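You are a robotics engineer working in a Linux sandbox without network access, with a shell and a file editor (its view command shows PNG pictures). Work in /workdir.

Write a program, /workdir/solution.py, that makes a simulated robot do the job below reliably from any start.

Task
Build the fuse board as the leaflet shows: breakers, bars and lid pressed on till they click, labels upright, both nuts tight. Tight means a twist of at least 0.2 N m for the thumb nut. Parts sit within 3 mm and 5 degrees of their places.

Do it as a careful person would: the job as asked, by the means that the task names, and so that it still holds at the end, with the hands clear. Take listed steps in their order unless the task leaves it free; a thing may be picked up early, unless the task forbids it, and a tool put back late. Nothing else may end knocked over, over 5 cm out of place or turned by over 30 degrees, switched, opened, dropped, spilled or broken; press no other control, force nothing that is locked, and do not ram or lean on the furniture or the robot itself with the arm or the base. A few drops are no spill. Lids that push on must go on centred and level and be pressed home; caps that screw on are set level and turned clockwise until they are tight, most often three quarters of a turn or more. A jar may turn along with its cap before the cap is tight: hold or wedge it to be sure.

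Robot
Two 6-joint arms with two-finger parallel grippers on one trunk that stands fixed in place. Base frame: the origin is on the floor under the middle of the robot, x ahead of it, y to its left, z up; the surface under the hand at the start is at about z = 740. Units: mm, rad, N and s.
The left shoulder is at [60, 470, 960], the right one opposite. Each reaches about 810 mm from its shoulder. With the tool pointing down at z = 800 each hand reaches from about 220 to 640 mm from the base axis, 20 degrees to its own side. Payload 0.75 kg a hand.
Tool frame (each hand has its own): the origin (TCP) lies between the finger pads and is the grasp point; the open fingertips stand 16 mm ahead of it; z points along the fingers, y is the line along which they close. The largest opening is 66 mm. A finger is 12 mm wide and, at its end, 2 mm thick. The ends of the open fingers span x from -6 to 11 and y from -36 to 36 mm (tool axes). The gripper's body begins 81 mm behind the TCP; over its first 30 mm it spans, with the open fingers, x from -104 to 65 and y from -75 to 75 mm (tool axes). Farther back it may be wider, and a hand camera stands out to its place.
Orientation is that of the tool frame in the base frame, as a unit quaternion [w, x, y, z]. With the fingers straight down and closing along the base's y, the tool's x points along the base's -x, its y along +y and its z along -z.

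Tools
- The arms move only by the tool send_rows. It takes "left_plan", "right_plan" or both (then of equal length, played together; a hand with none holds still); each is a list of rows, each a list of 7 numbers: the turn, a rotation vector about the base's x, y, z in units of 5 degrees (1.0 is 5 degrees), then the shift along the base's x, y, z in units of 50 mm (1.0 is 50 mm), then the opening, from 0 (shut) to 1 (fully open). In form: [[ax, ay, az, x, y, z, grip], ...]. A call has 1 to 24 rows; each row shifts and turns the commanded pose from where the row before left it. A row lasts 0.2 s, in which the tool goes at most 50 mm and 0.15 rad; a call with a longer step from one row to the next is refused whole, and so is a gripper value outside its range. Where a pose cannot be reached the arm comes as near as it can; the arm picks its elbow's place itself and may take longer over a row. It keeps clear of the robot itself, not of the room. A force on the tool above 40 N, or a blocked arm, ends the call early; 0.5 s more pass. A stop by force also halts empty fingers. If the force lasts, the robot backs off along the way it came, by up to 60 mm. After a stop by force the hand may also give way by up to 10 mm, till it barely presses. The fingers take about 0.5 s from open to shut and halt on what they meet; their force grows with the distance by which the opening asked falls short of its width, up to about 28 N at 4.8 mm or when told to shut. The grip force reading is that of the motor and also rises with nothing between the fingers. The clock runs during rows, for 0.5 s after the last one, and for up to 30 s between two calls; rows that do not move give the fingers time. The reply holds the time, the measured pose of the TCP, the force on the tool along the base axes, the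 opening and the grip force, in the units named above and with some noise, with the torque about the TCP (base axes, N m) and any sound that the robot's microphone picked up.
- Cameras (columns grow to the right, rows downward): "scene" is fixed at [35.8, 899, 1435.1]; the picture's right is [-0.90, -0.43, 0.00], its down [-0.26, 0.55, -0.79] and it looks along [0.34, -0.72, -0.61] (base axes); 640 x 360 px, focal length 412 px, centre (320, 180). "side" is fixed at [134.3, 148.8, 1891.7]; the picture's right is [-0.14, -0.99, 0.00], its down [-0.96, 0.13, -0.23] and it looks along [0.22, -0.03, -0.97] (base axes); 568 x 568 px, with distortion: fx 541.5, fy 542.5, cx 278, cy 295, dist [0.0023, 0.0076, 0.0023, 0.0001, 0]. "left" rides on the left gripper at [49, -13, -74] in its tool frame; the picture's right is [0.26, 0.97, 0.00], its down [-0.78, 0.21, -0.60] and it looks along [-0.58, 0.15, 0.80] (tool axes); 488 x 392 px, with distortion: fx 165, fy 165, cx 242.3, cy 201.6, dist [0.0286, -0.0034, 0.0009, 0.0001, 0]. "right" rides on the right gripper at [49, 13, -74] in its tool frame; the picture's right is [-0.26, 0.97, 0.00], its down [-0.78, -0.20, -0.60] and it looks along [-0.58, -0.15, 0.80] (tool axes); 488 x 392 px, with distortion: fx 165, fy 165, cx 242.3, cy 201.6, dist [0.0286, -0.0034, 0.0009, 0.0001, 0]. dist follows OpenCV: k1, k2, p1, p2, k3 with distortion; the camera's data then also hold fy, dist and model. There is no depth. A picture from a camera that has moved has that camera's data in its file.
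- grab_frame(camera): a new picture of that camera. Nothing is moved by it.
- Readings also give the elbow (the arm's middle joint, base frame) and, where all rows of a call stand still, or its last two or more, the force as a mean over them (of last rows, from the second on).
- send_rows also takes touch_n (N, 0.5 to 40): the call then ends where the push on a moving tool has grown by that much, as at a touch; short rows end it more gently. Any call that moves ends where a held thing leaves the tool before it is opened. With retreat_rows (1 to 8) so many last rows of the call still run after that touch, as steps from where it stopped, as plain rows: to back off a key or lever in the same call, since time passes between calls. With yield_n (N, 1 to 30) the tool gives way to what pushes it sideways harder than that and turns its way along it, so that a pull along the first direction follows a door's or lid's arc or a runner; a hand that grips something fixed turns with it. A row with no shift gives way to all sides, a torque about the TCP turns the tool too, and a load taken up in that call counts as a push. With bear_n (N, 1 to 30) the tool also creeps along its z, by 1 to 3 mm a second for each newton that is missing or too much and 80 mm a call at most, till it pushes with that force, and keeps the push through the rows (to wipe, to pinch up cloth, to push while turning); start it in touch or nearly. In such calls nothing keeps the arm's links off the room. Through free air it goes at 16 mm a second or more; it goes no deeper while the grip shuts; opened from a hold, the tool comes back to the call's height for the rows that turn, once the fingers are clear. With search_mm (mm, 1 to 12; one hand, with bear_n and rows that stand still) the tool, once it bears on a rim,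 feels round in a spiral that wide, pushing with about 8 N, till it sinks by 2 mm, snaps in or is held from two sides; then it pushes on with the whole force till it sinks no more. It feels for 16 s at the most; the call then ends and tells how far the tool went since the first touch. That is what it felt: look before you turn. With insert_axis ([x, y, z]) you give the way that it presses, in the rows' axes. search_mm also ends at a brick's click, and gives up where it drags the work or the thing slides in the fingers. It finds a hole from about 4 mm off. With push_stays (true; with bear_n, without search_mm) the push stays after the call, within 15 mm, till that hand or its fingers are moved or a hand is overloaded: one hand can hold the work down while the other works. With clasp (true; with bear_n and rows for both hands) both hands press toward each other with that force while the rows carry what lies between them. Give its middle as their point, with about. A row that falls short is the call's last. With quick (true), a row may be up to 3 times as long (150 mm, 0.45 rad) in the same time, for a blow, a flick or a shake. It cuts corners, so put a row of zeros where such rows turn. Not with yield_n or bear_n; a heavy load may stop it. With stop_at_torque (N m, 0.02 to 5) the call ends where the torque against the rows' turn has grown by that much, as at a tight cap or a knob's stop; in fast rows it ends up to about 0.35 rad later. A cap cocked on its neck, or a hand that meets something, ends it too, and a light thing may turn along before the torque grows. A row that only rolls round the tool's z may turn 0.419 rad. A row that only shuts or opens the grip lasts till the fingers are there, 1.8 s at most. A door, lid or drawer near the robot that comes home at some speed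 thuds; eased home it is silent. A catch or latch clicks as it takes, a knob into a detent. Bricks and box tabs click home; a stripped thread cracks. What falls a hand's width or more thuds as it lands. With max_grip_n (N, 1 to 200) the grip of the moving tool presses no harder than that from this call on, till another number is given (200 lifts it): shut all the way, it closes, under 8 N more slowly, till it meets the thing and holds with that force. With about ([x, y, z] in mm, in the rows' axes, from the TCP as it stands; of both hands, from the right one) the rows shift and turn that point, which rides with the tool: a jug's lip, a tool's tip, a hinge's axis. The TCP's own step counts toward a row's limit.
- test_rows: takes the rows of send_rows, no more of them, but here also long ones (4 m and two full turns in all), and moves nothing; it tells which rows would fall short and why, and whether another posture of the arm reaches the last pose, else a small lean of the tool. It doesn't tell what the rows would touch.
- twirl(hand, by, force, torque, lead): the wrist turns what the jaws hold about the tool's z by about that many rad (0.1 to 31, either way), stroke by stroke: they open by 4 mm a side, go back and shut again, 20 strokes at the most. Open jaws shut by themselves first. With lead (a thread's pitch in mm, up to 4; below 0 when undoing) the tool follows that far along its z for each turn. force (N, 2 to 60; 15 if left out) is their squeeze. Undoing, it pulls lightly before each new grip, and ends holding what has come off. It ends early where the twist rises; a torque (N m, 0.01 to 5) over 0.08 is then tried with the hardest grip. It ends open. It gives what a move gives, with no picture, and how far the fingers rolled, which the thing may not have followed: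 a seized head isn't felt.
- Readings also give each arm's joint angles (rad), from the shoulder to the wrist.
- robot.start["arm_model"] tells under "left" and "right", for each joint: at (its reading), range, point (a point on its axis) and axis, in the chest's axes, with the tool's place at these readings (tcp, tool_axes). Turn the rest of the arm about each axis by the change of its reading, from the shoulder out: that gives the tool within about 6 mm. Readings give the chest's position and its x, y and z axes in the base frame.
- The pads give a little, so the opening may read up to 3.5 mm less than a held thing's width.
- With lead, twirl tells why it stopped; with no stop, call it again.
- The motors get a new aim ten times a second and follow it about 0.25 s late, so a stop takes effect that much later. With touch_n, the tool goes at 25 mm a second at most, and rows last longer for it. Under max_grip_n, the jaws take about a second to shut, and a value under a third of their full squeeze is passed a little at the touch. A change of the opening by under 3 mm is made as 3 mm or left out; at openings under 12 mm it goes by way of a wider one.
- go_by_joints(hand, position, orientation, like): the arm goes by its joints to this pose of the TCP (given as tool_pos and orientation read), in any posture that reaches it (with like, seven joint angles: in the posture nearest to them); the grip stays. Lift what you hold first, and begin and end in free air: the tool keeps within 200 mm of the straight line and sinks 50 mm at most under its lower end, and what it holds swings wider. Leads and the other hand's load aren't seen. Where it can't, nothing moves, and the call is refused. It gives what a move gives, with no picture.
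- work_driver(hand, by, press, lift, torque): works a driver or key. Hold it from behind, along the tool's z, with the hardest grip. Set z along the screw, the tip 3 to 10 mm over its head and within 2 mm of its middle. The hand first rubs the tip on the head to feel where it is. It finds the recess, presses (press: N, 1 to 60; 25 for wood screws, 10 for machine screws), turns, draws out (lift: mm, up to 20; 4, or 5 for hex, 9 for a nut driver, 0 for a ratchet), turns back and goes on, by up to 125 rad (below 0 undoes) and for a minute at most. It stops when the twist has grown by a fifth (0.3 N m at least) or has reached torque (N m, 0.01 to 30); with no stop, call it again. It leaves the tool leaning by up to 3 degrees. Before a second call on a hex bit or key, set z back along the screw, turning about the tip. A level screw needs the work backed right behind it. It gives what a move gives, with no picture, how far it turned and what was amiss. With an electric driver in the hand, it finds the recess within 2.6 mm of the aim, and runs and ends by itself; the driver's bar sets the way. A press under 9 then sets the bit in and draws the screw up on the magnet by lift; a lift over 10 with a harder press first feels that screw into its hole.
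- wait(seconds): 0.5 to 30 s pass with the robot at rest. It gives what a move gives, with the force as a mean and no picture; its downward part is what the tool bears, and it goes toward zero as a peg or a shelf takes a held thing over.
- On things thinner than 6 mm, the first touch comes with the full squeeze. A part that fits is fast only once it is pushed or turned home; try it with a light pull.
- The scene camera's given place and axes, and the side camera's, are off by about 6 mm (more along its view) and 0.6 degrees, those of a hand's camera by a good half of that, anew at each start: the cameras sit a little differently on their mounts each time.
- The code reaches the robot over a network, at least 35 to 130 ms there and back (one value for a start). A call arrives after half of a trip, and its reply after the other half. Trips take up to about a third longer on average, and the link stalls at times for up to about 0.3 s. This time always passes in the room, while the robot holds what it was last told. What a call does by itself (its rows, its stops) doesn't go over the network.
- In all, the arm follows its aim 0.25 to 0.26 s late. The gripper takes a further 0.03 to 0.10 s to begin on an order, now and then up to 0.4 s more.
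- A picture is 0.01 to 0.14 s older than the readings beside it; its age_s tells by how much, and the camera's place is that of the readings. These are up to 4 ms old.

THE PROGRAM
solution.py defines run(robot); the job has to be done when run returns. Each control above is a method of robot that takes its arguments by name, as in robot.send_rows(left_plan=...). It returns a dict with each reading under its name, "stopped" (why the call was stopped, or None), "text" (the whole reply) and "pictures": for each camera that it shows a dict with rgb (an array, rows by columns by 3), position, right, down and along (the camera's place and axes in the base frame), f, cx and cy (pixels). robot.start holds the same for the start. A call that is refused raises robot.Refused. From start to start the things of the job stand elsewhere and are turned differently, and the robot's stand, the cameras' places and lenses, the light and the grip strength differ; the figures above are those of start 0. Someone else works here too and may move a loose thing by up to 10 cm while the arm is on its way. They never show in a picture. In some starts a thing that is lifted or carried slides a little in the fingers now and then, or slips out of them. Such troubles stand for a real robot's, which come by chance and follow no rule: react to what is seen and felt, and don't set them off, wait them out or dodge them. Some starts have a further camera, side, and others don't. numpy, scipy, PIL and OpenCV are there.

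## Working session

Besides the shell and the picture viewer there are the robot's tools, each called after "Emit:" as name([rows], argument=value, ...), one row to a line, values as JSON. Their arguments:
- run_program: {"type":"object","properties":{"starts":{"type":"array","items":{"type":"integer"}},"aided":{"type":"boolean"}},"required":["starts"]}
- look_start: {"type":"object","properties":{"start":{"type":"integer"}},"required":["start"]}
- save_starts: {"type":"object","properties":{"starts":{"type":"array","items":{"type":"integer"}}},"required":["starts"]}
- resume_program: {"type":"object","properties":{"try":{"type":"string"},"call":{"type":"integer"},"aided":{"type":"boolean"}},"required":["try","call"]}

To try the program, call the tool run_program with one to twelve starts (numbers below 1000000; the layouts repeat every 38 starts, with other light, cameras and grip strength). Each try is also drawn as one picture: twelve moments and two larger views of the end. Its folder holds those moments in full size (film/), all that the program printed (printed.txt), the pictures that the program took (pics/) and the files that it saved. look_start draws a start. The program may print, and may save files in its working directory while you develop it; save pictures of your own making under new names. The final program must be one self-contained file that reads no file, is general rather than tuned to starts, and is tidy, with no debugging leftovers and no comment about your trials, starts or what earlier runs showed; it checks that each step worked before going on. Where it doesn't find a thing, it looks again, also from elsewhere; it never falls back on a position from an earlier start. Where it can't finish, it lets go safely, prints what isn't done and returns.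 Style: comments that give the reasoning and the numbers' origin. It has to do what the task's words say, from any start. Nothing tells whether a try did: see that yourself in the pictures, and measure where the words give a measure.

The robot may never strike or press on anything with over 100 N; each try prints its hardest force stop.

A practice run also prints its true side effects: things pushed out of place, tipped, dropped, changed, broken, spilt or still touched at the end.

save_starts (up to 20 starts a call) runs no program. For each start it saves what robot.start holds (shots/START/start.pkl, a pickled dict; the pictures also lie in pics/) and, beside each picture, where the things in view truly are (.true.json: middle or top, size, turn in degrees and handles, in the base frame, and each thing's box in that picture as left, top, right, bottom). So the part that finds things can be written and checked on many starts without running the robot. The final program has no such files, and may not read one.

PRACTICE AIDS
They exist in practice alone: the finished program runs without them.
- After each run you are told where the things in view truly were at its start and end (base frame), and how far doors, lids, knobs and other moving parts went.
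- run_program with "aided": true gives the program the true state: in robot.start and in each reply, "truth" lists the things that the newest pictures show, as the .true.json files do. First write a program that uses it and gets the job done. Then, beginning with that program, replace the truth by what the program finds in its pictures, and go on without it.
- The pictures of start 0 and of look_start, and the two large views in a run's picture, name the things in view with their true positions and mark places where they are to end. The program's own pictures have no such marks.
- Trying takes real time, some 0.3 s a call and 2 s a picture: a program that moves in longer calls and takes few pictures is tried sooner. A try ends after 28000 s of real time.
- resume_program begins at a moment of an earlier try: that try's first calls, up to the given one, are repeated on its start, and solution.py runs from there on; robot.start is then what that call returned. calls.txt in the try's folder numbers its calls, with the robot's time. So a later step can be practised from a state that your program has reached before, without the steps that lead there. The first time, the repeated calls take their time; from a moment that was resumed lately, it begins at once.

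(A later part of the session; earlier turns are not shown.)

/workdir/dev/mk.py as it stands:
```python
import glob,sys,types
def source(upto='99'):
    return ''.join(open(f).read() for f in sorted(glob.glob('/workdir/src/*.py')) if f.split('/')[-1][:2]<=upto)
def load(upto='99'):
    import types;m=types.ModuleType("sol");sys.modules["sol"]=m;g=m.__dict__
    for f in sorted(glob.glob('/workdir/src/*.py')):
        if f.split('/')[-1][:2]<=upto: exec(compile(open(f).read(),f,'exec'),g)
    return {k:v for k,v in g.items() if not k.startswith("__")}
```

```bash
cd /workdir; cat src/40_arm.py src/45_scene.py src/50_motion.py
```

```text
# ---------------------------------------------------------------- the arms

# Links (mm) as robot.start["arm_model"] gives them: the elbow is 300 along and 60 off the upper arm.
SHOULDER, ELBOW, FOREARM, HAND = np.array([60, 470, 960.]), np.array([60, 0, 300.]), 300, 199.7
TOOL_AXES = np.array([[0, 0, 1.], [0, 1, 0], [-1, 0, 0]])
# The joints' ranges less a margin. The elbow is straight at 0.2 rad and the wrist at 0, where neither steers.
LOWEST = np.array([-1.2, -1.6, 0.42, -2.2, 0.22, -2.95])
HIGHEST = np.array([1.9, 1.19, 2.75, 2.2, 2.1, 2.95])
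OPEN = 66
# The middle of what the pads hold, in the tool's frame: near the fingertips, which meet first.
PADS, FINGERTIP = np.array([2, 0, 10.]), np.array([2.6, 0, 15.75])
# Beyond its lasting offset, a joint lies about this far (rad) off its reading: an encoder's step.
WANDER = 0.0015


def spin(axis, angle):
    """Matrices of turns about x, y or z (0, 1, 2)."""
    R = np.zeros(np.shape(angle) + (3, 3))
    a, b = (axis + 1) % 3, (axis + 2) % 3
    R[..., axis, axis] = 1
    R[..., a, a] = R[..., b, b] = np.cos(angle)
    R[..., b, a] = np.sin(angle)
    R[..., a, b] = -R[..., b, a]
    return R


class Tool(Frame):
    """The true pose of a hand. Each joint lies off its reading by a lasting offset and by a smaller part, its
    wander, which changes as the arm moves; the pictures correct both."""

    def __init__(self, side, base):
        self.side, self.parent = side, base
        self.shoulder = SHOULDER * (1, -side, 1)
        self.q, self.offset, self.wander = np.zeros((3, 6))
        self.known = None, None

    def chain(self, q):
        """The tool's pose in the base frame at joint angles q, the joints' axes and a point on each."""
        s, q = self.side, np.moveaxis(q, -1, 0)
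        swivel = spin(2, s * q[0])
        upper = swivel @ spin(1, q[1])
        fore = upper @ spin(1, q[2] - np.pi / 2)
        rolled = fore @ spin(0, s * q[3])
        hand = rolled @ spin(1, q[4])
        elbow = self.shoulder + upper @ ELBOW
        wrist = elbow + fore[..., 0] * FOREARM
        T = pose(hand @ spin(0, s * q[5]) @ TOOL_AXES, wrist + hand[..., 0] * HAND)
        axes = s * swivel[..., 2], swivel[..., 1], swivel[..., 1], s * fore[..., 0], rolled[..., 1], s * hand[..., 0]
        return T, axes, (self.shoulder, self.shoulder, elbow, wrist, wrist, wrist)

    def solve(self, T):
        """Joint angles, elbow up, for poses in the base frame. Out of reach the elbow comes out straight."""
        s, upper = self.side, norm(ELBOW)
        wrist = T[..., :3, 3] - HAND * T[..., :3, 2] - self.shoulder
        far, yaw = norm(wrist, axis=-1), np.arctan2(wrist[..., 1], wrist[..., 0])
        rise = np.arcsin(wrist[..., 2] / far)
        near_angle = np.arccos(np.clip((upper ** 2 + far ** 2 - FOREARM ** 2) / (2 * upper * far), -1, 1))
        far_angle = np.arccos(np.clip((FOREARM ** 2 + far ** 2 - upper ** 2) / (2 * FOREARM * far), -1, 1))
        lean, pitch = np.pi / 2 - rise - near_angle - np.arctan2(ELBOW[0], ELBOW[2]), far_angle - rise
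        M = (spin(2, yaw) @ spin(1, pitch)).swapaxes(-1, -2) @ T[..., :3, :3] @ TOOL_AXES.T
        return np.stack([s * yaw, lean, pitch + np.pi / 2 - lean, s * np.arctan2(M[..., 1, 0], -M[..., 2, 0]),
                         np.arccos(np.clip(M[..., 0, 0], -1, 1)), s * np.arctan2(M[..., 0, 1], M[..., 0, 2])], -1)

    @property
    def local(self):
        q = self.q + self.offset + self.wander
        if self.known[0] != q.tobytes():
            self.known = q.tobytes(), self.chain(q)
        return self.known[1][0]

    def correct(self, step):
        self.offset, self.wander = self.offset + step[:6], self.wander + step[6:]

    @property
    def mean(self):
        return self.offset, self.wander

    @mean.setter
    def mean(self, value):
        self.offset, self.wander = value

    def twists(self):
        _, axes, points = self.chain(self.q + self.offset + self.wander)
        axes = np.array(axes) @ self.parent.T[:3, :3].T
        return np.tile(np.c_[np.cross(place(self.parent.T, np.array(points)), axes), axes].T, 2)

    def at(self, q):
        """Where the hand truly is when its joints read q."""
        return self.parent.T @ self.chain(q + self.offset + self.wander)[0]

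    def joints(self, T):
        """What the joints must read for the hand to be truly at T."""
        return self.solve(inv(self.parent.T) @ T) - self.offset - self.wander

    def margin(self, q):
        """How far, in rad, readings q are from the nearest limit; below zero they are beyond it."""
        true = q + self.offset + self.wander
        # A nearly straight wrist has to roll far for a small move, so its margin counts half.
        return np.minimum((np.minimum(q, true) - LOWEST) * (1, 1, 1, 1, 0.5, 1), HIGHEST - q).min(-1)

    def slack(self, T, rise=0):
        """The margin at many poses and straight above them, where it may be a little less."""
        wrists = T[:, :3, 3] - HAND * T[:, :3, 2] - place(self.parent.T, self.shoulder)
        slack, near = np.full(len(T), -1.0), np.flatnonzero(norm(wrists, axis=1) < norm(ELBOW) + FOREARM + 10)
        low, high = self.joints(T[near]), self.joints(shifted(T[near], Z * rise))
        slack[near] = np.minimum(self.margin(low), self.margin(high) + 0.05) - (np.abs(high - low).max(1) > 1.2)
        return slack


def read_pose(reply, name):
    w, x, y, z = reply[name + '_orientation']
    return pose(Rotation.from_quat([x, y, z, w]).as_matrix(), reply[name + '_tool_pos'])


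def read_joints(reply, name):
    """The six joints that move; the third of the seven readings is a dummy."""
    return np.delete(np.array(reply[name + '_joint angles'], float), 2)


# ---------------------------------------------------------------- the scene

def first_gain(picture):
    """A guess at the gains that take out a camera's colour cast: the palest things in view are white."""
    pixels = np.asarray(picture['rgb'], float)[::3, ::3].reshape(-1, 3)
    pale = pixels.min(1)
    return RGB[COLOUR['white']] / np.median(pixels[pale >= np.percentile(pale, 96)], 0)


class Hand:
    """What is known of one hand: its pose, the place of its camera, its opening and what it holds."""

    def __init__(self, name, scene, start):
        self.name, self.tool = name, Tool(1 if name == 'right' else -1, scene.base)
        self.mount = Frame(inv(read_pose(start, name)) @ camera_pose(start['pictures'][name]), self.tool)
        self.opening, self.held, self.gain, self.pictures, self.seen_at = OPEN, None, None, 0, np.zeros(6)
        # The joints read 1 to 3 degrees off; the camera sits some 3 mm and 0.3 degrees off its drawn place.
        scene.belief.admit(self.tool, np.repeat([2 * DEG, WANDER], 6))
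        scene.belief.admit(self.mount, spreads((3, 2, 4), 0.35))

    def fingers(self):
        """Both blades, then the coarser parts of the gripper, which only serve to mask what they hide."""
        sides = [(side, pose(p=Y * side * self.opening / 2)) for side in (1, -1)]
        return ([Thing(('blade', side), T, self.tool, plain=False) for side, T in sides]
                + [Thing(('knuckle', side), T, self.tool, plain=False) for side, T in sides]
                + [Thing('palm', np.eye(4), self.tool, plain=False)])


class Part(Thing):
    """A part of the board. Its pose is None while it isn't found. It remembers the grasps that failed on it,
    and a nut how often it has been turned round on its stud."""

    def __init__(self, kind):
        super().__init__(kind)
        self.seat, self.last, self.failed, self.turns = None, None, [], None

    def lose(self):
        self.last, self.local = self.last if self.local is None else self.middle, None


class Scene:
    """All things in the mat's frame, whose origin lies under the middle of the housing."""

    def __init__(self, start):
        self.belief, self.bench = Belief(), Frame(np.eye(4))
        # The housing stands within the left arm's reach, on a level table whose top is at z = 740.
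        self.base = Frame(pose(p=(-560, -90, -748)))
        self.belief.admit(self.base, spreads((45, 65, 3), (0.1, 0.1, 0.5)))
        self.mat, self.table, self.housing = (Thing(k, np.eye(4), self.bench) for k in ('mat', 'table', 'housing'))
        self.belief.admit(self.housing, spreads((1, 1, 0.1), (0.02, 0.02, 0.2)))
        self.fixed, self.parts = [self.mat, self.table, self.housing], [Part(kind) for kind, _ in SEATS]
        # The leaflet stands behind the housing. It is only kept clear of, as is the robot's own trunk.
        self.hazards = [Thing('leaflet', pose(p=(165, -25, 0)), self.bench), Thing('trunk', np.eye(4), self.base)]
        self.hands = {name: Hand(name, self, start) for name in ('left', 'right')}

    @property
    def things(self):
        return self.fixed + [part for part in self.parts if part.local is not None]

    @property
    def loose(self):
        return [part for part in self.parts if part.local is not None and part.parent is self.bench]

    @property
    def lost(self):
        return [part for part in self.parts if part.local is None]

    @property
    def built(self):
        return self.fixed + [part for part in self.parts if part.seat is not None]

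    def share(self, edges):
        """How much of the fixed things' edges was found; where little of them shows, it counts as a half."""
        shown, matched = sum(edges.agreement(thing) for thing in self.fixed)
        return (matched + 40) / (shown + 80)

    def distrust(self, hand):
        self.belief.loosen(hand.tool, np.repeat([0.7 * DEG, 0], 6))
        self.belief.loosen(hand.mount, spreads(0.5, 0.1))
        self.belief.loosen(self.base, spreads((4, 4, 1), (0.03, 0.03, 0.2)))

    def register(self, view):
        """Finds the mat and the housing in a picture whose camera is still much in doubt. Tells how well."""
        belief, found = self.belief, []
        before = belief.memory()
        for attempt in range(12):
            belief.recall(before)
            # The cover passes for the housing in a blurred picture, so the search starts from several places.
            if attempt:
                belief.apply(dice.multivariate_normal(belief.moved, belief.P, check_valid='ignore'))
            for step in (0.8, 0.25):
                belief.seek(view, self.things, self.fixed, step)
            found.append((self.share(belief.fit([view], self.things, self.fixed, 4)[0]), belief.memory()))
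            if found[-1][0] > 0.56:
                break
        share, after = max(found, key=lambda entry: entry[0])
        belief.recall(after if share > 0.42 else before)
        return share

    def see(self, hand, picture):
        """Corrects the hand and all things that its picture shows. Returns the edges that were sought.
        The camera's place is reckoned from the tool's reading, by which the arm is also steered."""
        belief, tool = self.belief, hand.tool
        kept = 0.9 * np.exp(-norm(tool.q - hand.seen_at) / 0.5)
        belief.fade(tool, np.repeat([1, kept], 6), WANDER)
        tool.wander, hand.seen_at = tool.wander * kept, tool.q
        view = View(picture, hand.mount, first_gain(picture) if hand.gain is None else hand.gain, hand.fingers())
        sought = self.things
        if hand.pictures == 0:
            belief.seek(view, [], view.riders[:2], 1.2)
            belief.fit([view], [], view.riders[:2], 3)
        if hand.pictures < 4 and hand.held is None:
            sought += view.riders[:2]
        if belief.doubt(hand.mount, self.bench, place(view.T, Z * 200)) > 6:
            self.register(view)
        before = belief.memory()
        edges = belief.fit([view], self.things, sought)[0]
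        if self.share(edges) < 0.3:
            # The mat and the housing aren't where they should be: what is known of this arm may be wrong.
            after, share = belief.memory(), self.share(edges)
            belief.recall(before)
            self.distrust(hand)
            if self.register(view) > share + 0.15:
                edges = belief.fit([view], self.things, sought)[0]
            else:
                belief.recall(after)
        if hand.pictures < 4:
            hand.gain = self.true_gain(view)
            view.balance(hand.gain)
        if hand.pictures < 2:
            # The first pictures are taken from afar, where a wrong edge is easily matched.
            self.distrust(hand)
        hand.pictures += 1
        return edges

    def true_gain(self, view):
        """The gains that give the mat its known colour, averaged with those of the pictures before."""
        grid, _, colour, tones = view.render(self.things, 8)
        mat = colour == COLOUR['mat']
        if mat.sum() < 100:
            return view.gain
        return np.sqrt(view.gain * np.median(tones[mat] / (view.read(grid, view.raw)[mat] + 0.5), 0))


# ---------------------------------------------------------------- moving an arm

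# A joint trails its command by this much (rad) for friction, whichever way it last went.
FRICTION = np.array([2.8, 21, 7, 2.6, 4, 3.9]) * 1e-3
# The joints' stiffness in N m / rad, from how the force reading grows as the command goes beyond a touch.
STIFFNESS = np.array([50, 330, 280, 95, 46, 13])
# The shoulder's range ends just beyond this.
SHOULDER_END = 1.215


class Trouble(Exception):
    """Something went otherwise than planned; the step in hand is looked at afresh."""


class Stop(Trouble):
    """The robot has ended a move for the force or the torque that it felt."""


def eased(path, lengths):
    """Rows along a path whose legs take so many rows each at full speed. The first and last go at half speed."""
    way = np.r_[0, np.cumsum(lengths + 1e-9)]
    steps = np.ones(int(np.ceil(way[-1] + 0.9)))
    steps[[0, -1]] = 0.5
    marks = np.cumsum(steps) / steps.sum() * way[-1]
    return np.stack([np.interp(marks, way, column) for column in path.T], 1)


class Arm:
    """Drives one hand. The commands lead the wanted joint angles by what sag and friction will take off them."""

    def __init__(self, robot, scene, name):
        self.robot, self.scene, self.name = robot, scene, name
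        self.hand, self.tool = scene.hands[name], scene.hands[name].tool
        self.way, self.bias, self.grip, self.clicks = np.zeros(6), np.zeros(6), 1.0, 0
        self.in_step, self.free = False, False
        self.note(robot.start)
        self.aim = self.tool.q + self.sag(self.tool.q)

    def note(self, reply):
        # The tool's pose is read more finely than the joints are.
        rough = read_joints(reply, self.name)
        self.tool.q = np.clip(self.tool.solve(read_pose(reply, self.name)), rough - 0.02, rough + 0.02)
        self.reply, self.hand.opening = reply, reply[self.name + '_opening']
        self.clicks += bool(re.search('heard.*snap', reply['text']))

    def call(self, control, **arguments):
        try:
            self.note(getattr(self.robot, control)(**arguments))
        except self.robot.Refused as refusal:
            raise Trouble(f'{control} was refused: {refusal}')

    def sag(self, q):
        """What the arm's weight takes off each joint, as measured: in mrad, by levers in units of 100 mm."""
        T, axes, points = self.tool.chain(q)
        lever = lambda joint, point: np.cross(point - points[joint], -Z) @ axes[joint] / 100
        elbow, wrist, tip = points[2], points[3], T[:3, 3]
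        return 1e-3 * np.array([0, -31.9 - 11 * lever(1, elbow) + 5.3 * lever(1, wrist), 11.8 - 5.8 * lever(2, wrist),
                                -4 * lever(3, tip), -0.5 - 3.1 * lever(4, tip), 1])

    def sync(self):
        """Rows only add to the command, which is unknown at the start and after a stop; this sets it outright."""
        T = self.tool.chain(self.aim)[0]
        x, y, z, w = Rotation.from_matrix(T[:3, :3]).as_quat()
        self.call('go_by_joints', hand=self.name, position=T[:3, 3].tolist(), orientation=[w, x, y, z],
                  like=np.insert(self.aim, 2, 0).tolist())
        self.in_step = True

    def send(self, aims, grips=None, **options):
        """Plays commanded joint angles, one a row."""
        T = self.tool.chain(np.vstack([self.aim, aims]))[0]
        rows = np.c_[turn_of(T[1:, :3, :3] @ T[:-1, :3, :3].swapaxes(1, 2)) / (5 * DEG),
                     np.diff(T[:, :3, 3], axis=0) / 50, np.broadcast_to(self.grip if grips is None else grips, len(aims))]
        for first in range(0, len(rows), 24):
            part = rows[first:first + 24]
            self.call('send_rows', **{self.name + '_plan': part.tolist()}, **options)
            self.aim, self.grip = aims[first + len(part) - 1], part[-1, 6]
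            if self.reply['stopped'] or 'out of reach' in self.reply['text']:
                self.aim, self.in_step = self.tool.q, False
                why = self.reply['stopped'] or 'out of reach'
                raise (Stop if re.search('force|torque', why) else Trouble)(f'the {self.name} arm fell short: {why}')

    def follow(self, path, speed=42, rest=1, grip=None, force=0, touch=False, **options):
        """Takes the joints along a path of readings, at speed mm a row. Unless the hand may touch something, it
        learns from where they come to rest."""
        start, path = self.tool.q, np.vstack([self.tool.q, path])
        T = self.tool.chain(path)[0]
        turns = norm(turn_of(T[1:, :3, :3] @ T[:-1, :3, :3].swapaxes(1, 2)), axis=1)
        lengths = norm(np.diff(T[:, :3, 3], axis=0), axis=1), 350 * turns, 200 * np.abs(np.diff(path, axis=0)).max(1)
        wanted = eased(path, np.max(lengths, 0) / speed)
        # What the last command had beyond the model is kept in the joints that go on the same way.
        aims, way, lead = [], self.way, self.aim - start - self.sag(start) - self.bias - FRICTION * self.way
        lead, self.free = np.clip(lead, -0.008, 0.008) * self.free, False
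        for q, step in zip(wanted, np.diff(wanted, axis=0, prepend=[start])):
            self.way = np.clip(self.way + step / 0.001, -1, 1)
            lead = lead * np.where(np.abs(step) > 0.0005, 0.8, 1) * (np.abs(self.way + way) > 0.5)
            aims.append(q + self.sag(q) + self.bias + FRICTION * self.way + lead + self.strain(q, force))
        self.send(self.within_limits(np.array(aims + aims[-1:] * rest)), grip, **options)
        self.free = self.in_step and not touch
        if self.free:
            gone = np.minimum(np.abs(self.tool.q - start) / 0.004, 1) * np.abs(self.way)
            self.bias += 0.1 * gone * np.clip(wanted[-1] + lead - self.tool.q, -0.006, 0.006) - 0.01 * self.bias

    def within_limits(self, aims):
        """Halves rows that would go further than a row may: 50 mm and 0.15 rad."""
        aims[:, 1] = np.minimum(aims[:, 1], SHOULDER_END)
        for _ in range(5):
            T = self.tool.chain(np.vstack([self.aim, aims]))[0]
            steps = np.array([gap(a, b) for a, b in zip(T, T[1:])])
            long = np.flatnonzero((norm(steps[:, :3], axis=1) > 49.5) | (norm(steps[:, 3:], axis=1) > 0.148))
            if not len(long):
                return aims
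            aims = np.insert(aims, long, (np.vstack([self.aim, aims])[long] + aims[long]) / 2, 0)
        raise Trouble(f'the {self.name} arm has no smooth way there')

    def straight(self, A, B):
        """Joint readings along the straight way from one true pose to another."""
        step = gap(A, B)
        count = int(max(norm(step[:3]) / 6, norm(step[3:]) / 0.04)) + 1
        return self.tool.joints(nudged(A, np.outer(np.arange(1, count + 1) / count, step)))

    def reaches(self, T):
        return self.tool.margin(self.tool.joints(T)) > -0.12

    def line(self, *stops, speed=20, **options):
        path = np.vstack([self.straight(A, B) for A, B in zip([self.tool.T, *stops], stops)])
        if not self.reaches(stops[-1]) or np.abs(np.diff(path, axis=0)).max(initial=0) > 1:
            raise Trouble(f'the {self.name} arm can not reach there')
        self.follow(path, speed, **options)

    def outline(self):
        """Balls round the open hand and what it holds, in the tool's frame."""
        held = self.hand.held
        if held is None:
            return balls_at(OPEN), RADII
        skin = place(held.local, held.shape.skin)
        return np.vstack([balls_at(self.hand.opening), skin]), np.r_[RADII, np.zeros(len(skin), int)]

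    def above(self, T, room, least, way=Z):
        """The first pose over T, by least mm or more, with room all round; or the last that the arm reaches."""
        heights = np.arange(0, 160, 5)
        poses, (points, radii) = shifted(T, np.outer(heights, way)), self.outline()
        enough = (room.headroom(place(poses, points), radii, 10) > 5) & (heights >= least)
        beyond = self.tool.margin(self.tool.joints(poses[1:])) < -0.06
        return poses[(enough | np.r_[beyond, True]).argmax()]

    def travel(self, T, sky, opening=None):
        """Goes straight up, across by the joints, and straight down to T. The shoulder lifts it over what is high."""
        if not self.reaches(T):
            raise Trouble(f'the {self.name} arm can not reach there')
        if not self.in_step:
            self.line(self.above(self.tool.T, sky, 0))
            self.sync()
        start, (points, radii) = self.tool.T, self.outline()
        ends = np.array([self.above(start, sky, 0), self.above(T, sky, 0)])
        way, lifts = np.linspace(*self.tool.joints(ends), 25), np.outer(np.arange(0, 0.5, 0.025), np.eye(6)[1])
        poses = self.tool.at(way[:, None] - lifts).reshape(-1, 4, 4)
        needed = lifts[np.minimum(sky.headroom(place(poses, points), radii, 10), 3).reshape(25, -1).argmax(1)]
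        needed = (needed - 0.03 * np.abs(np.arange(25) - np.arange(25)[:, None])[..., None]).max(1)
        way[1:-1] -= needed[1:-1]
        self.follow(np.vstack([self.straight(start, ends[0]), way, self.straight(ends[1], T)]),
                    34 if self.hand.held else 44, grip=None if opening is None else opening / OPEN)

    def strain(self, q, force, twist=0):
        """By how much the commands must lead the joints for the pads to push down so hard, and turn clockwise."""
        T, axes, points = self.tool.chain(q)
        pads = place(T, PADS)
        return np.array([axis @ (np.cross(pads - point, -Z * force) / 1000 - Z * twist)
                         for axis, point in zip(axes, points)]) / STIFFNESS

    def press(self, T, force, rows=3, rest=1):
        """Pushes straight down at pose T. A command that merely lay lower would also push sideways, and slide."""
        q, self.free = self.tool.joints(T), False
        self.way = np.clip((self.tool.joints(shifted(T, -Z * 3)) - q) / 0.001, -1, 1) * (force > 0)
        aim = q + self.sag(q) + self.bias + FRICTION * self.way + self.strain(q, force)
        self.send(self.within_limits(np.vstack([np.linspace(self.aim, aim, rows + 1)[1:]] + [aim] * rest)))

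    def twist(self, poses, torque):
        """Turns the hand through poses while it presses down a little. Tells whether it got to the end."""
        try:
            self.follow(self.tool.joints(poses), 48, force=3, touch=True, stop_at_torque=torque)
        except Stop as stop:
            if 'torque' not in str(stop):
                raise
            return False
        self.press(self.tool.T, 0, rows=1, rest=0)
        return True

    @property
    def load(self):
        return norm(self.reply[self.name + '_contact_force'])

    def jaws(self, opening):
        self.send(np.tile(self.aim, (2, 1)), min(opening / OPEN, 1))

    def look(self):
        picture = self.robot.grab_frame(camera=self.name)['pictures'][self.name]
        return self.scene.see(self.hand, picture)
```

```bash
cd /workdir; cat /tmp/c4.py; cat dev/h.py; cat solution.py | head -40; tail -5 /tmp/mock1/out.txt
```

```text
import sys,pickle,re;sys.path.insert(0,'/workdir/dev')
from h import *
import vw,ov
def case(run,st,n,k,kind):
    L={e[0]:e for e in pickle.load(open(f'/workdir/runs/{run}/log.pkl','rb'))};J=pickle.load(open(f'/workdir/runs/{run}/st/{st}.pkl','rb'));S=J.scene;hd=S.hands[k]
    line=[l for l in open(f'/workdir/runs/{run}/out.txt') if l.startswith('%4d    look'%n)][0];o=np.array(re.sub(r'[\[\]]',' ',line.split('part')[1]).split(),float)
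    r=L[n-1][3];hd.tool.q=hd.tool.solve(read_pose(r,k));hd.opening=r[k+'_opening'];pic=dict(L[n][4]['pic']);pic['rgb']=cv2.imdecode(pic['rgb'],1)
    for p in S.parts: p.shape=SHAPES[p.kind]
    p=[p for p in S.parts if p.kind==kind][0];p.local=None
    for _ in range(2): S.belief.loosen(hd.tool,np.repeat([0,.003],6));S.see(hd,pic)
    seat=S.housing.T@[T for kk,T in SEATS if kk==kind][0];T=pose(rot(o[3:]*DEG),place(seat,p.shape.middle)+o[:3])@pose(p=-p.shape.middle)
    p.local,p.parent,hd.held=inv(hd.tool.T)@T,hd.tool,p;B=S.belief;B.admit(p,spreads((1,.4,1),(.8,1.5,.8)),PADS);e=S.see(hd,pic);im=ov.overlay(e.view,e,2)[200:584,240:720]
    L0=p.local;mem=B.memory();d=lambda A:d6(gap(L0@pose(p=place(inv(L0),PADS)),A@pose(p=place(inv(L0),PADS))))
    def paint():
        s=Search(S,[Evidence(e.view)]);s.explain([t for t in S.things if t is not p]);j=s.judge(p);return '%d/%d'%(j[0],j[1])
    print(run,n,kind)
    for slip in[(0,0,0,0,0,0)]*2+[(4,0,0,0,0,0),(0,0,6,0,0,0),(0,0,0,0,10,0),(-5,0,3,0,-12,0)]:
        B.recall(mem);p.local=nudged(pose(p=PADS),np.array(slip)*[1,1,1,DEG,DEG,DEG])@pose(p=-PADS)@L0;B.admit(p,spreads((1,.4,1),(.8,1.5,.8)),PADS)
        e=S.see(hd,pic);a=e.agreement(p);t='  %s narrow %d/%d %s %s'%(slip,a[1],a[0],paint(),d(p.local))
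        B.loosen(p,spreads((5,1,5),(4,12,4)),PADS);B.seek(e.view,S.things,[p],.8);a=B.fit([e.view],S.things,[p])[0].agreement(p);print(t,' wide %d/%d %s %s'%(a[1],a[0],paint(),d(p.local)))
    return im
ims=[case('012_start0',181,205,'left','earth'),case('012_start19',23,53,'left','neutral'),case('012_start19',107,139,'left','earth'),case('012_start0',151,174,'left','neutral'),case('012_start3',246,257,'right','blank'),case('012_start3',304,315,'left','comb')]
vw.sheet(ims,'a',3,1,list('abcdef'))
"dev harness: logs, overlays, watchdog, saved states"
import sys,os,time,pickle,signal,traceback,builtins,json;sys.path[:0]=['/workdir/dev','/workdir']
import mk,vw,ov;globals().update(mk.load());sol=sys.modules['sol']
np.set_printoptions(precision=1,suppress=True,linewidth=220)
OUT=None;T0=time.time();R=None;J=None
def log(*a):
    global OUT
    OUT=OUT or open('out.txt','w');builtins.print('%4d'%R.n,*a,file=OUT,flush=True)
def say(*a): log('!!',*a);builtins.print(R.n,*a)
sol.print=say
class Logged:
    def __init__(s,robot,n=0): s.r=robot;s.start=robot.start;s.Refused=robot.Refused;s.log=[];s.n=n;s.pics=0;s.wait_s=0;s.t=0
    def __getattr__(s,name):
        f=getattr(s.r,name)
        def call(**kw):
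            t=time.time();r=f(**kw);s.wait_s+=time.time()-t;s.n+=1;s.t=r.get('t',s.t);s.pics+=name=='grab_frame'
            s.log.append((s.n,name,kw,{k:v for k,v in r.items() if k not in('text','pictures')},{}))
            if name=='grab_frame':
                p=dict(r['pictures'][kw['camera']]);p['rgb']=cv2.imencode('.png',p['rgb'])[1];s.log[-1][4]['pic']=p
            s.log[-1][4]['text']=[l for l in r.get('text','').split('\n') if not l.startswith(('t:','left_','right_','chest'))];extra=[l[:130] for l in r.get('text','').split('\n') if l and not l.startswith(('t:','left_','right_','chest','left joints allow','right joints allow','stops so far'))]
            if name!='grab_frame' and extra: log('   >>',extra)
            return r
        return call
def wrap(cls,name):
    def deco(f):
        old=getattr(cls,name);setattr(cls,name,lambda *a,**k:f(old,*a,**k))
    return deco
def d6(g): return '%s%s'%(g[:3],g[3:]/DEG)
def lean(T): return int(np.arccos(-T[2,2].clip(-1,1))/DEG+.5)
def off(part,T): return np.r_[part.middle-place(T,part.shape.middle),gap(T,part.T)[3:]]
CTX={'seat':None};SPOT=[]
@wrap(Arm,'send')
def _(old,s,aims,*a,**k):
    q0,a0=s.tool.q.copy(),s.aim.copy()
    try: old(s,aims,*a,**k)
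    finally:
        if R.log: R.log[-1][4].update(arm=s.name,q0=q0,a0=a0,aims=aims,q=s.tool.q.copy(),way=s.way.copy(),bias=s.bias.copy(),held=s.hand.held and s.hand.held.kind,step=s.in_step)
@wrap(Arm,'follow')
def _(old,s,path,*a,**k):
    old(s,path,*a,**k);R.log[-1][4].update(wanted=path[-1],by=sys._getframe(2).f_code.co_name)
def where(s):
    p=s.hand.held
    return ' part '+d6(off(p,CTX['seat'].T)) if p and CTX['seat'] else ''
@wrap(Arm,'line')
def _(old,s,*stops,**k):
    old(s,*stops,**k);log('    line err',-gap(s.tool.T,stops[-1])[:3],where(s))
@wrap(Arm,'press')
def _(old,s,T,force,**k):
    old(s,T,force,**k)
    if force: log('    press',force,'F',s.reply[s.name+'_contact_force'],'z %.1f'%s.tool.T[2,3],where(s))
@wrap(Arm,'twist')
def _(old,s,poses,torque):
    r=old(s,poses,torque);log('    twist',r,'%d deg'%(5*len(poses)-5),'lean',lean(poses[0]),'err',-gap(s.tool.T,poses[-1])[:3],'M',np.array(s.reply[s.name+'_wrist_torque'])*10,s.hand.opening);return r
@wrap(Arm,'look')
def _(old,s):
    p=J.in_hand;T=p.T if p and p.local is not None else None;H=s.tool.T;e=old(s);txt=''
    if T is not None:
        a=e.agreement(p);txt='%s %d/%d moved %s'%(p.kind,a[1],a[0],d6(off(p,T)))
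    log('   look',s.name[0],'fixed %.2f'%s.scene.share(e),'hand',gap(H,s.tool.T)[:3],txt,where(s))
    os.makedirs('ov',exist_ok=True);cv2.imwrite('ov/%04d.jpg'%R.n,ov.overlay(e.view,e,2)[...,::-1],[1,88]);return e
@wrap(Job,'pick')
def _(old,s,leg):
    log(' pick',leg.part.kind,leg.hand,'cost %.0f'%leg.cost,'at',leg.part.middle,'tilt',180-lean(leg.start),'w %.0f'%leg.width,'pad',place(leg.grasp,PADS),'lean',lean(leg.start@leg.grasp),'>',lean(leg.goal@leg.grasp),'to',leg.goal[:3,3],leg.last)
    r=old(s,leg);log('    holds',r[0].hand.opening,r[0].reply[r[0].name+'_grasp_force']);return r
@wrap(Job,'insert')
def _(old,s,arm,seat,room):
    CTX['seat']=seat
    try: old(s,arm,seat,room);log('  inserted',s.clicked)
    finally: CTX['seat']=None
@wrap(Job,'check_hold')
def _(old,s,arm):
    p=arm.hand.held;f=Belief.recall;k=[];g=Belief.seek;L=[]
    def recall(*a): k.append('r');L.append(p.local);return f(*a)
    def seek(*a,**kw): k.append('s');return g(*a,**kw)
    Belief.recall,Belief.seek=recall,seek
    L0=p.local;os.makedirs('hold',exist_ok=True);pickle.dump((s.scene,arm.name),open('hold/%d.pkl'%(R.n+1),'wb'))
    try: old(s,arm)
    finally: Belief.recall,Belief.seek=f,g
    d=lambda A,B:d6(gap(A@pose(p=place(inv(L0),PADS)),B@pose(p=place(inv(L0),PADS))))
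    log('    hold',d(L0,p.local),'WIDE'+where(arm) if k and k[-1]=='s' else 'refused '+d(L0,L[-1]) if k else '')
for name in('put','thumb','screw','recover','make_room','seek'):
    def f(old,s,*a,name=name,**k): log(' ',name);return old(s,*a,**k)
    wrap(Job,name)(f)
@wrap(Job,'lies_in')
def _(old,s,arm,part,seat):
    r=old(s,arm,part,seat);log('  lies_in',r,d6(off(part,seat.T)));return r
@wrap(Search,'take')
def _(old,s,part,T,least):
    f=Belief.fit;keep=[]
    def fit(b,*a,**k): keep.append(f(b,*a,**k));return keep[-1]
    Belief.fit=fit
    try: r=old(s,part,T,least)
    finally: Belief.fit=f
    if len(s.evidence)<5:
        L,part.local=part.local,part.local if r else T;a=sum(e.agreement(part) for e in keep[-1]);j=s.judge(part)
        log('    take',part.kind,r,part.middle,'%d/%d'%(a[1],a[0]),'gain %d/%d'%(j[0],j[1]),d6(off(part,T)));part.local=L
    return r
@wrap(Job,'survey')
def _(old,s):
    old(s);log('base',s.scene.base.T[:3,3],' | '.join('%s %s t%d'%(p.kind,p.middle.round().astype(int).tolist(),180-lean(p.T)) if p.local is not None else p.kind+' LOST' for p in s.scene.parts))
    pickle.dump([(p.kind,p.local) for p in s.scene.parts]+[('base',s.scene.base.local)],open('found.pkl','wb'))
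    lost=[p.kind for p in s.scene.parts if p.local is None]
    if lost: say('lost after survey',lost)
def state(s):
    keep=s.robot,s.sky;s.robot=s.sky=None
    for a in s.arms.values(): a.robot=None
    try: os.makedirs('st',exist_ok=True);pickle.dump(s,open('st/%d.pkl'%R.n,'wb'))
    finally:
        s.robot,s.sky=keep
        for a in s.arms.values(): a.robot=s.robot
ONLY=set();START=int(os.getcwd().split('start')[-1]) if 'start' in os.getcwd() else -1;STOP=[None];TRY=[0];MOST=[99]
class Skip(Exception): pass
@wrap(Job,'advance')
def _(old,s,*a):
    TRY[0]+=1
    if TRY[0]>MOST[0]: raise Skip()
    return old(s,*a)
@wrap(Job,'mount')
def _(old,s,kind,seat):
    if any(p.seat is not None and np.allclose(p.seat.local[:3,3],seat.local[:3,3]) and p.kind==kind for p in s.scene.parts): return True
    if ONLY and kind not in ONLY: return True
    if kind==STOP[0]: return False
    state(s);log('==',kind,'t %.0f wall %.0f wait %.0f pics %d'%(R.t,time.time()-T0,R.wait_s,R.pics));TRY[0]=0
    try: return old(s,kind,seat)
    except Skip: say('SKIPPED',kind);s.recover();return True
def alarm(*a): raise KeyboardInterrupt('watchdog')
def main(robot,limit=3300,resume=None,body=None):
    global R,J
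    R=Logged(robot);signal.signal(signal.SIGALRM,alarm);signal.alarm(limit)
    try:
        if resume:
            R.n=int(os.path.basename(resume)[:-4]);J=pickle.load(open(resume,'rb'));J.robot=R;J.survey=lambda:None
            for a in J.arms.values(): a.robot=R
            J.sky=Room(J.scene.hazards+[Thing('clutter',np.eye(4))]);Job.survey=lambda s:None;del J.survey
        else: J=Job(R)
        (body or Job.build)(J)
    except BaseException: say(traceback.format_exc()[-900:])
    finally:
        signal.alarm(0);pickle.dump(R.log,open('log.pkl','wb'));say('end t %.0f wall %.0f wait %.0f pics %d'%(R.t,time.time()-T0,R.wait_s,R.pics))
import sys;sys.path.insert(0,'/workdir/dev')
def run(robot):
    import h
    from h import sol
    h.MOST[0]=5
    M=set(sol.MODULES)
    h.ONLY.update({0:{'grommet','neutral','earth','sleeve','cover','lid'},3:M|{'comb'},19:M|{'neutral','earth','comb'},1:{'sleeve','cover','nut','lid'}}[h.START])
    if h.START==19: sol.HOLDS['comb']=[(a,w,p,c+(20 if w<8 else 0)) for a,w,p,c in sol.HOLDS['comb']]
    def body(J):
        J.build()
        comb=[p for p in J.scene.parts if p.kind=='comb'][0]
        if comb.seat is not None:
            h.log('== thumb comb');arm,c=J.thumb(comb);h.say('comb clicked',c);J.look(J.view_aslant(comb.middle,arm.name));J.park(arm)
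    h.main(robot,1500,body=body)
 228    look l fixed 0.85 hand [ 0. -0.  0.] trip 241/258 moved [ 0.1 -0.   0. ][ 0.  -0.1  0. ] 
 230    look l fixed 0.87 hand [ 0.   0.  -0.1] trip 251/271 moved [ 0.  0. -0.][-0.  -0.1  0. ] 
 230   lies_in True [-2.6  1.6  7.7][0.4 0.6 0. ]
 230  pick trip left cost 9 at [-2.5 37.6 49.6] tilt 1 w 44 pad [ 0.   0.  58.5] lean 1 > 0 to [ 0. 36.  6.] True
 233    look l fixed 0.86 hand [-0. -0. -0.] trip 206/217 moved [ 0.  0. -0.][ 0. -0. -0.] 
```

```bash
cd /workdir; cat src/48_room.py src/60_plan.py
```

```text
# ---------------------------------------------------------------- room for the hand

def gripper_balls():
    """Balls that fill the gripper: middle in the tool's frame, radius, and the finger (1, -1) that carries it."""
    finger = [(17, 14.5, -48, 11), (10, 16, -70, 12), (-10, 16, -70, 12)]
    for z in (15.5, 12, 8, 3, -3, -10, -18, -26, -35, -45, -55):
        back, front, inner, outer = (np.interp(-z, (-15.75, 35, 57), ends) for ends in
                                     ((-2.35, -20.7, -28.5), (7.55, 17.8, 18), (0, 5, 6.5), (1.4, 23.1, 24)))
        r = min(int((15.75 - z) / 12), 4)
        finger += [(x, y, z, r) for x in np.linspace(back + r, front - r, int((front - back) / (6 + 2 * r)) + 2)
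                   for y in (inner + r, outer - r)]
    rail = [(x, y, -96, 15) for x in (-10, 10) for y in range(-60, 61, 20)]
    camera = [ball for side in (1, -1) for ball in ((54, 14 * side, -82, 17), (32, 10 * side, -95, 15))]
    # Across from the camera a box of 42 x 42 x 23 mm stands out on a bracket, tilted by 25 degrees.
    body = [(-87.4 - 0.9 * a, y, -115 + 0.42 * a, 14) for a in (-13, 0, 13) for y in (-13, 0, 13)]
    body += [(-50, 0, -140, 20), (0, 0, -140, 38), (0, 0, -200, 45)]
    balls = np.array([(x, side * y, z, r, side) for x, y, z, r in finger for side in (1, -1)]
                     + [(*ball, 0) for ball in rail + camera + body], np.float32)
    return balls[:, :3], balls[:, 3].astype(np.int32), balls[:, 4]


BALLS, RADII, CARRIERS = gripper_balls()
# The jaws open by at least this much more than what they hold: twice the error of a move on either side.
PLAY = 6
# The room that a hand may have to spare, in steps.
SPARES = 0, 2, 4, 7


def balls_at(opening):
    return BALLS + np.multiply.outer(np.multiply.outer(opening, CARRIERS / 2), Y).astype(np.float32)


class Room(Relief):
    """A relief with copies in which all things have grown sideways by 0 to 60 mm."""

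    def __init__(self, things):
        super().__init__(things)
        self.grown = np.empty((61, *self.map.shape), np.uint8)
        self.grown[0] = np.clip(self.map + 10.5, 0, 255)
        for k in range(60):
            # Crosses and squares by turns add up to an octagon.
            kernel = cv2.getStructuringElement(cv2.MORPH_RECT if k % 2 else cv2.MORPH_CROSS, (3, 3))
            self.grown[k + 1] = cv2.dilate(self.grown[k], kernel)

    def headroom(self, points, radii, spare):
        """How far the lowest of some balls is above whatever is under it or within spare mm of that."""
        return (points[..., 2] - radii + 10 - self.grown[(radii + spare, *self.cells(points))]).min(-1)

    def leeway(self, T, openings):
        """For hands at many poses: how many of the steps of spare room each has. None means that it collides."""
        steps = np.zeros(len(T), int)
        for first in range(0, len(T), 1000):
            some = np.arange(first, min(first + 1000, len(T)))
            points = place(T[some].astype(np.float32), balls_at(openings[some]))
            for spare in SPARES:
                free = self.headroom(points, RADII, spare) > 0.3
                some, points = some[free], points[free]
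                steps[some] += 1
        return steps


# ---------------------------------------------------------------- planning

BAR_HOLDS = ([(Y, 55.5, (x, 0, 22), abs(x) / 4) for x in (0, 2.5, -2.5)]
             + [(X, 13.4, (0, y, 21), 0.5 + abs(y) / 7) for y in (0, 20, -20)]
             + [(Z, 33.4, (x, 0, 16.7), 2) for x in (2.5, -2.5)])
# Where a part may be held: the line along which the jaws close, its width there, the middle of the pads, and a
# cost. Holds beside the middle keep the fingertips off the mat where a thin part lies flat.
HOLDS = {
    **{kind: [(X, 44.2, (0, y, 58.5), 0.6 * (y != 0)) for y in (0, 3 * slots, -3 * slots)]
       + [(Y, 18 * slots - 1.5, (0, 0, 56), 1)]
       + [(Z, 47.3, (x, y, 23.6), 3) for x in (33, -33) for y in (3 * slots, -3 * slots)] for kind, (slots, _) in MODULES.items()},
    'neutral': BAR_HOLDS, 'earth': BAR_HOLDS,
    'grommet': [(X, 12.6, (0, 0, z), 0) for z in (13.5, 9)]
    + [(axis, width, (x, 0, 11.2), 0.5) for axis, width in ((Y, 28.5), (Z, 22.4)) for x in (2.5, -2.5)],
    'sleeve': [(X, 15.8, (0, y, z), abs(y) / 4) for y in (0, 2.5, -2.5) for z in (10, 30)] + [(Z, 39.8, (0, 0, 19.9), 4)],
    'nut': [(X, 25.3, (0, 0, z), 0) for z in (5.5, 10.5)] + [(Z, NUT_HEIGHT, (0, 0, 8), 4)],
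    # The comb's teeth leave room for a finger only at the ends of its spine, or between two of them.
    'comb': [(X, 9.8, (0, y, 24), 3) for y in (75.5, -75.5)] + [(Y, 7.2, (13, y, 25.2), 0) for y in (9, -9)]
    + [(Z, 23.8, (2, 0, 11.9), 2)],
    'cover': [(X, 8.4, (x, 0, 43), 0) for x in (FIN_X, -FIN_X)],
    'lid': [(X, 57.3, (0, y, 14), abs(y) / 10) for y in (0, 25, -25, 50, -50)],
}
ROUND = 'sleeve', 'nut'
# The ways in which a part may be put down between two legs, if more than upright.
SET_DOWN = {'grommet': UPRIGHT + ON_END + ON_SIDE, 'neutral': UPRIGHT + ON_END, 'earth': UPRIGHT + ON_END,
            'sleeve': UPRIGHT * 3 + ON_SIDE[:1], **{kind: UPRIGHT + ON_SIDE for kind in MODULES}}
# A leg is one pick and one place. Costs are in the same units: risk and time, by judgement.
LEG_COST, CRAMP_COSTS = 8, np.array([np.inf, 7, 3, 1, 0])
HOVER, NUT_OPENING = 40, 36
# Square grasps are tried first, then those that are askew by these degrees as well.
SKEWS = (), (8, 15), (8, 15, 22, 28)
DOWN = np.diag([-1., 1, -1])
ATTITUDES = np.array([rot(spin(2, towards * DEG) @ X * lean * DEG) @ spin(2, yaw * DEG) @ DOWN
                      for lean in range(0, 64, 7) for towards in range(0, 360, 15) for yaw in range(0, 360, 30)])


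def overturned(kind):
    """The turn that stands a part on its head in the same place."""
    middle = SHAPES[kind].middle
    return pose(p=middle) @ pose(rot(X * np.pi)) @ pose(p=-middle)


def spins(kind):
    """Turns of a round part, which make no difference to it. Half a turn will do: the jaws are alike."""
    return pose(spin(2, np.arange(0, 180, 15) * DEG if kind in ROUND else np.zeros(1)))


def ways_round(kind):
    """The ways round in which a part fits its seat. Labels, levers and the comb's teeth leave only one."""
    return np.vstack([spins(kind)] + [[HALF_TURN]] * (kind in ('grommet', 'neutral', 'earth', 'blank', 'cover', 'lid')))


@functools.cache
def grasps_of(kind, skews):
    """The poses of the tool in a part's frame at which only the pads meet the part, with width and cost.
    Jaws that close askew by a few degrees still hold by friction, and each degree adds 3 mm to the reach."""
    found, angles, shape = [], np.arange(0, 360, 7.5) * DEG, SHAPES[kind]
    tilts = [(0, 1)] + list(itertools.product(np.outer(skews, (1, -1)).ravel(), (1, 2)))
    for (axis, width, point, cost), sense, (skew, about) in itertools.product(HOLDS[kind], (1, -1), tilts):
        across, tilt = np.roll(axis, 1), rot(np.roll(axis, about) * skew * DEG)
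        R = tilt @ rot(np.outer(angles, axis)) @ np.c_[np.cross(sense * axis, across), sense * axis, across]
        # The pads, 10 mm wide, meet the part's corners, or their edges meet its faces. Friction holds to 30 degrees.
        cornerwise, edgewise = np.ptp(shape.hull @ tilt @ axis), width / np.cos(skew * DEG) + 0.18 * abs(skew)
        if skew and edgewise < cornerwise and abs(skew) + np.arctan(10 / width) / DEG > 30:
            continue
        width = min(cornerwise, edgewise)
        poses = pose(R, point - R @ PADS)
        points = place(poses, balls_at(min(width + PLAY, OPEN)))
        clear = (shape.outside(points.reshape(-1, 3)).reshape(len(poses), -1) > RADII + 0.3).all(1)
        found += [(T, width, cost + (skew / 7) ** 2) for T in poses[clear & (width < OPEN - 4)]]
    return tuple(np.array(column) for column in zip(*found))


# A hand takes a part, which lies at start, in a grasp and brings it to goal: its seat, if the leg is the last.
Leg = collections.namedtuple('Leg', 'cost hand part start grasp width goal last')


class Planner:
    """Weighs poses of the hands among all things but one part, and finds that part's way to its seat."""

    def __init__(self, scene, part=None):
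        self.scene, self.part, self.names = scene, part, list(scene.hands)
        self.room = Room([thing for thing in scene.things if thing is not part] + scene.hazards)

    def effort(self, T, widths, rise):
        """The cost for either hand of being at poses T, and of coming there from rise mm above."""
        slack = np.array([hand.tool.slack(T, rise) for hand in self.scene.hands.values()])
        leeway, some = np.zeros(len(T), int), np.flatnonzero(slack.max(0) > 0)
        leeway[some] = self.room.leeway(T[some], np.minimum(np.broadcast_to(widths, len(T))[some] + PLAY, OPEN))
        # Best are fingers that point down, jaws that close level and a camera that looks down on the work.
        bearing = 6 * (1 + T[:, 2, 2]) + 6 * T[:, 2, 1] ** 2 + 2 * (1 + T[:, 2, :3] @ (-0.6, 0, 0.8))
        return np.where(slack > 0, bearing + CRAMP_COSTS[leeway] + 3 * np.exp(-np.abs(slack) / 0.08), np.inf)

    def costs(self, poses, grasps, widths, rise=HOVER):
        """The effort by hand, pose of the part and grasp."""
        flat = poses.reshape(-1, 4, 4)
        down, skew = (flat[:, 2, :3] @ grasps[:, :3, k].T for k in (2, 1))
        i, j = np.nonzero((down < -0.25) & (np.abs(skew) < 0.75))
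        costs = np.full((2, len(flat), len(grasps)), np.inf, np.float32)
        costs[:, i, j] = self.effort(flat[i] @ grasps[j], widths[j], rise)
        return costs.reshape(2, *poses.shape[:-2], len(grasps))

    def spots(self, count):
        """Random poses of the part on bare mat, most of them where both arms reach, and the cost of each."""
        shape, tries = self.part.shape, 12 * count
        R = spin(2, dice.uniform(0, 7, tries)) @ dice.choice(SET_DOWN.get(self.part.kind, UPRIGHT), tries)
        shoulders = place(self.scene.base.T, SHOULDER * (1, 0, 1))
        middles = np.c_[dice.triangular(MAT[0][0], MAT[0][0], MAT[0][1], tries),
                        shoulders[1] + dice.laplace(0, 150, tries)]
        poses = pose(R, np.c_[middles - (R @ shape.middle)[:, :2], -(R @ shape.hull.T)[:, 2].min(1)])
        points = place(poses, np.vstack([shape.hull, shape.spots[::2]])) * (1, 1, 0)
        on_mat = (SHAPES['mat'].outside(points.reshape(-1, 3) - 4 * Z).reshape(tries, -1) < -3.9).all(1)
        some = np.flatnonzero(on_mat & (self.room.headroom(points, 0, 8) >= 0))[:count]
        return poses[some], 1.0 * (self.room.headroom(points[some], 0, 18) < 0)

    def starts(self):
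        """The part's pose, in all turns that are the same to it. One of them has a round part's x level."""
        T, kind = self.part.T, self.part.kind
        if kind not in ROUND:
            return T[None]
        T = T @ pose(spin(2, np.arctan2(-T[2, 0], T[2, 1])))
        return np.vstack([T @ spins(kind), T @ overturned(kind) @ spins(kind)])

    def grasps(self, skews):
        """The part's grasps with their widths, and their costs by hand: more for those like one that failed."""
        grasps, widths, charges = grasps_of(self.part.kind, skews)
        charges = np.tile(charges, (2, 1))
        for name, failed in self.part.failed:
            charges[self.names.index(name)] += 3 * ((grasps[:, :3, :3] * failed[:3, :3]).sum((1, 2)) > 2.85)
        return grasps, widths, charges

    def first_leg(self, seat, rise, skews, count=500):
        """The first leg of the cheapest way to a seat, by up to three places on the mat."""
        kind, (grasps, widths, charges) = self.part.kind, self.grasps(skews)
        starts, seats = self.starts(), seat @ ways_round(kind)
        picking, seating = self.costs(starts, grasps, widths), self.costs(seats, grasps, widths, rise)
        # By hand and grasp: the cost of the rest of the way once the part is held so, and where it goes next.
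        direct = seating.min(1)
        onward, via, opening = direct, None, picking.min(1) + charges + LEG_COST
        if (opening + direct).min() > opening.min() + direct.min() + LEG_COST + 2:
            spots, crowding = self.spots(count // 4 if kind in ROUND else count)
            spots = spots[:, None] @ spins(kind)
            there = self.costs(spots, grasps, widths)
            for _ in range(3 * (len(spots) > 0)):
                beyond = (there + (charges + LEG_COST + onward)[:, None, None]).min((0, 2, 3)) + crowding
                via = (there + beyond[:, None, None]).reshape(2, -1, len(grasps))
                onward = np.minimum(direct, via.min(1))
        h, g = np.unravel_index((opening + onward).argmin(), direct.shape)
        last = direct[h, g] <= onward[h, g]
        goal = seats[seating[h, :, g].argmin()] if last else spots.reshape(-1, 4, 4)[via[h, :, g].argmin()]
        return Leg((opening + onward)[h, g], self.names[h], self.part, starts[picking[h, :, g].argmin()],
                   grasps[g], widths[g], goal, last)

    def any_spot(self, grasps, widths, so_far, shunned, height=0):
        """The best hand, grasp and spot for putting the part down, away from a point. so_far is by hand and grasp."""
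        spots, crowding = self.spots(400)
        spots = shifted(spots, Z * height)
        crowding += np.maximum(130 - norm(place(spots, self.part.shape.middle) - shunned, axis=1), 0) / 5
        total = self.costs(spots, grasps, widths) + crowding[:, None] + so_far[:, None]
        if not np.isfinite(total).any():
            raise Trouble(f'there is no place to put the {self.part.kind} down')
        h, s, g = np.unravel_index(total.argmin(), total.shape)
        return h, g, spots[s]

    def leg_aside(self, shunned):
        grasps, widths, charges = self.grasps(SKEWS[1])
        starts = self.starts()
        picking = self.costs(starts, grasps, widths)
        h, g, spot = self.any_spot(grasps, widths, picking.min(1) + charges, shunned)
        return Leg(0, self.names[h], self.part, starts[picking[h, :, g].argmin()], grasps[g], widths[g], spot, False)

    def can_hold(self, poses, rise):
        """Whether a hand can hold the part at one of some poses."""
        return np.isfinite(self.costs(poses, *self.grasps(SKEWS[-1])[:2], rise)).any()

    def pointing(self, point, tip, opening, rise, charge):
        """The best hand and pose for having the tool's point tip at a point. charge adds to the attitudes' costs."""
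        T = pose(ATTITUDES, point - ATTITUDES @ tip)
        total = self.effort(T, opening - PLAY, rise) + charge
        if not np.isfinite(total).any():
            raise Trouble(f'no hand reaches {np.round(point)}')
        h, k = np.unravel_index(total.argmin(), total.shape)
        return self.names[h], T[k]

    def strokes(self, seat):
        """The hand and the row of poses, clockwise about a nut's seat, that give the longest stroke."""
        grasps, widths, _ = grasps_of('nut', SKEWS[0])
        grasps = grasps[(place(grasps, PADS)[:, 2] > NUT_HEIGHT / 2 + 1) & (grasps[:, 2, 2] < -0.55)]
        # Two laps, so that no stroke is cut in two where the angles begin anew.
        nuts = seat @ pose(spin(2, -np.arange(0, 720, 5) * DEG))
        costs = self.costs(nuts, grasps, np.full(len(grasps), NUT_OPENING - PLAY))
        best = 0, None, None
        for h, g in np.ndindex(2, len(grasps)):
            q = self.scene.hands[self.names[h]].tool.joints(nuts @ grasps[g])
            smooth = np.r_[True, np.abs(np.diff(q, axis=0)).max(1) < 0.3]
            fine = np.r_[False, (costs[h, :, g] < 9) & smooth, False]
            for first, end in np.flatnonzero(np.diff(fine)).reshape(-1, 2):
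                worth = min(end - first, 48) / (4 + costs[h, first:end, g].mean())
                if worth > best[0] and end - first > 5:
                    spare = max(end - first - 48, 0) // 2
                    best = worth, self.names[h], nuts[first + spare:end - spare] @ grasps[g]
        if not best[0]:
            raise Trouble('no hand can turn the nut')
        return best[1:]
```

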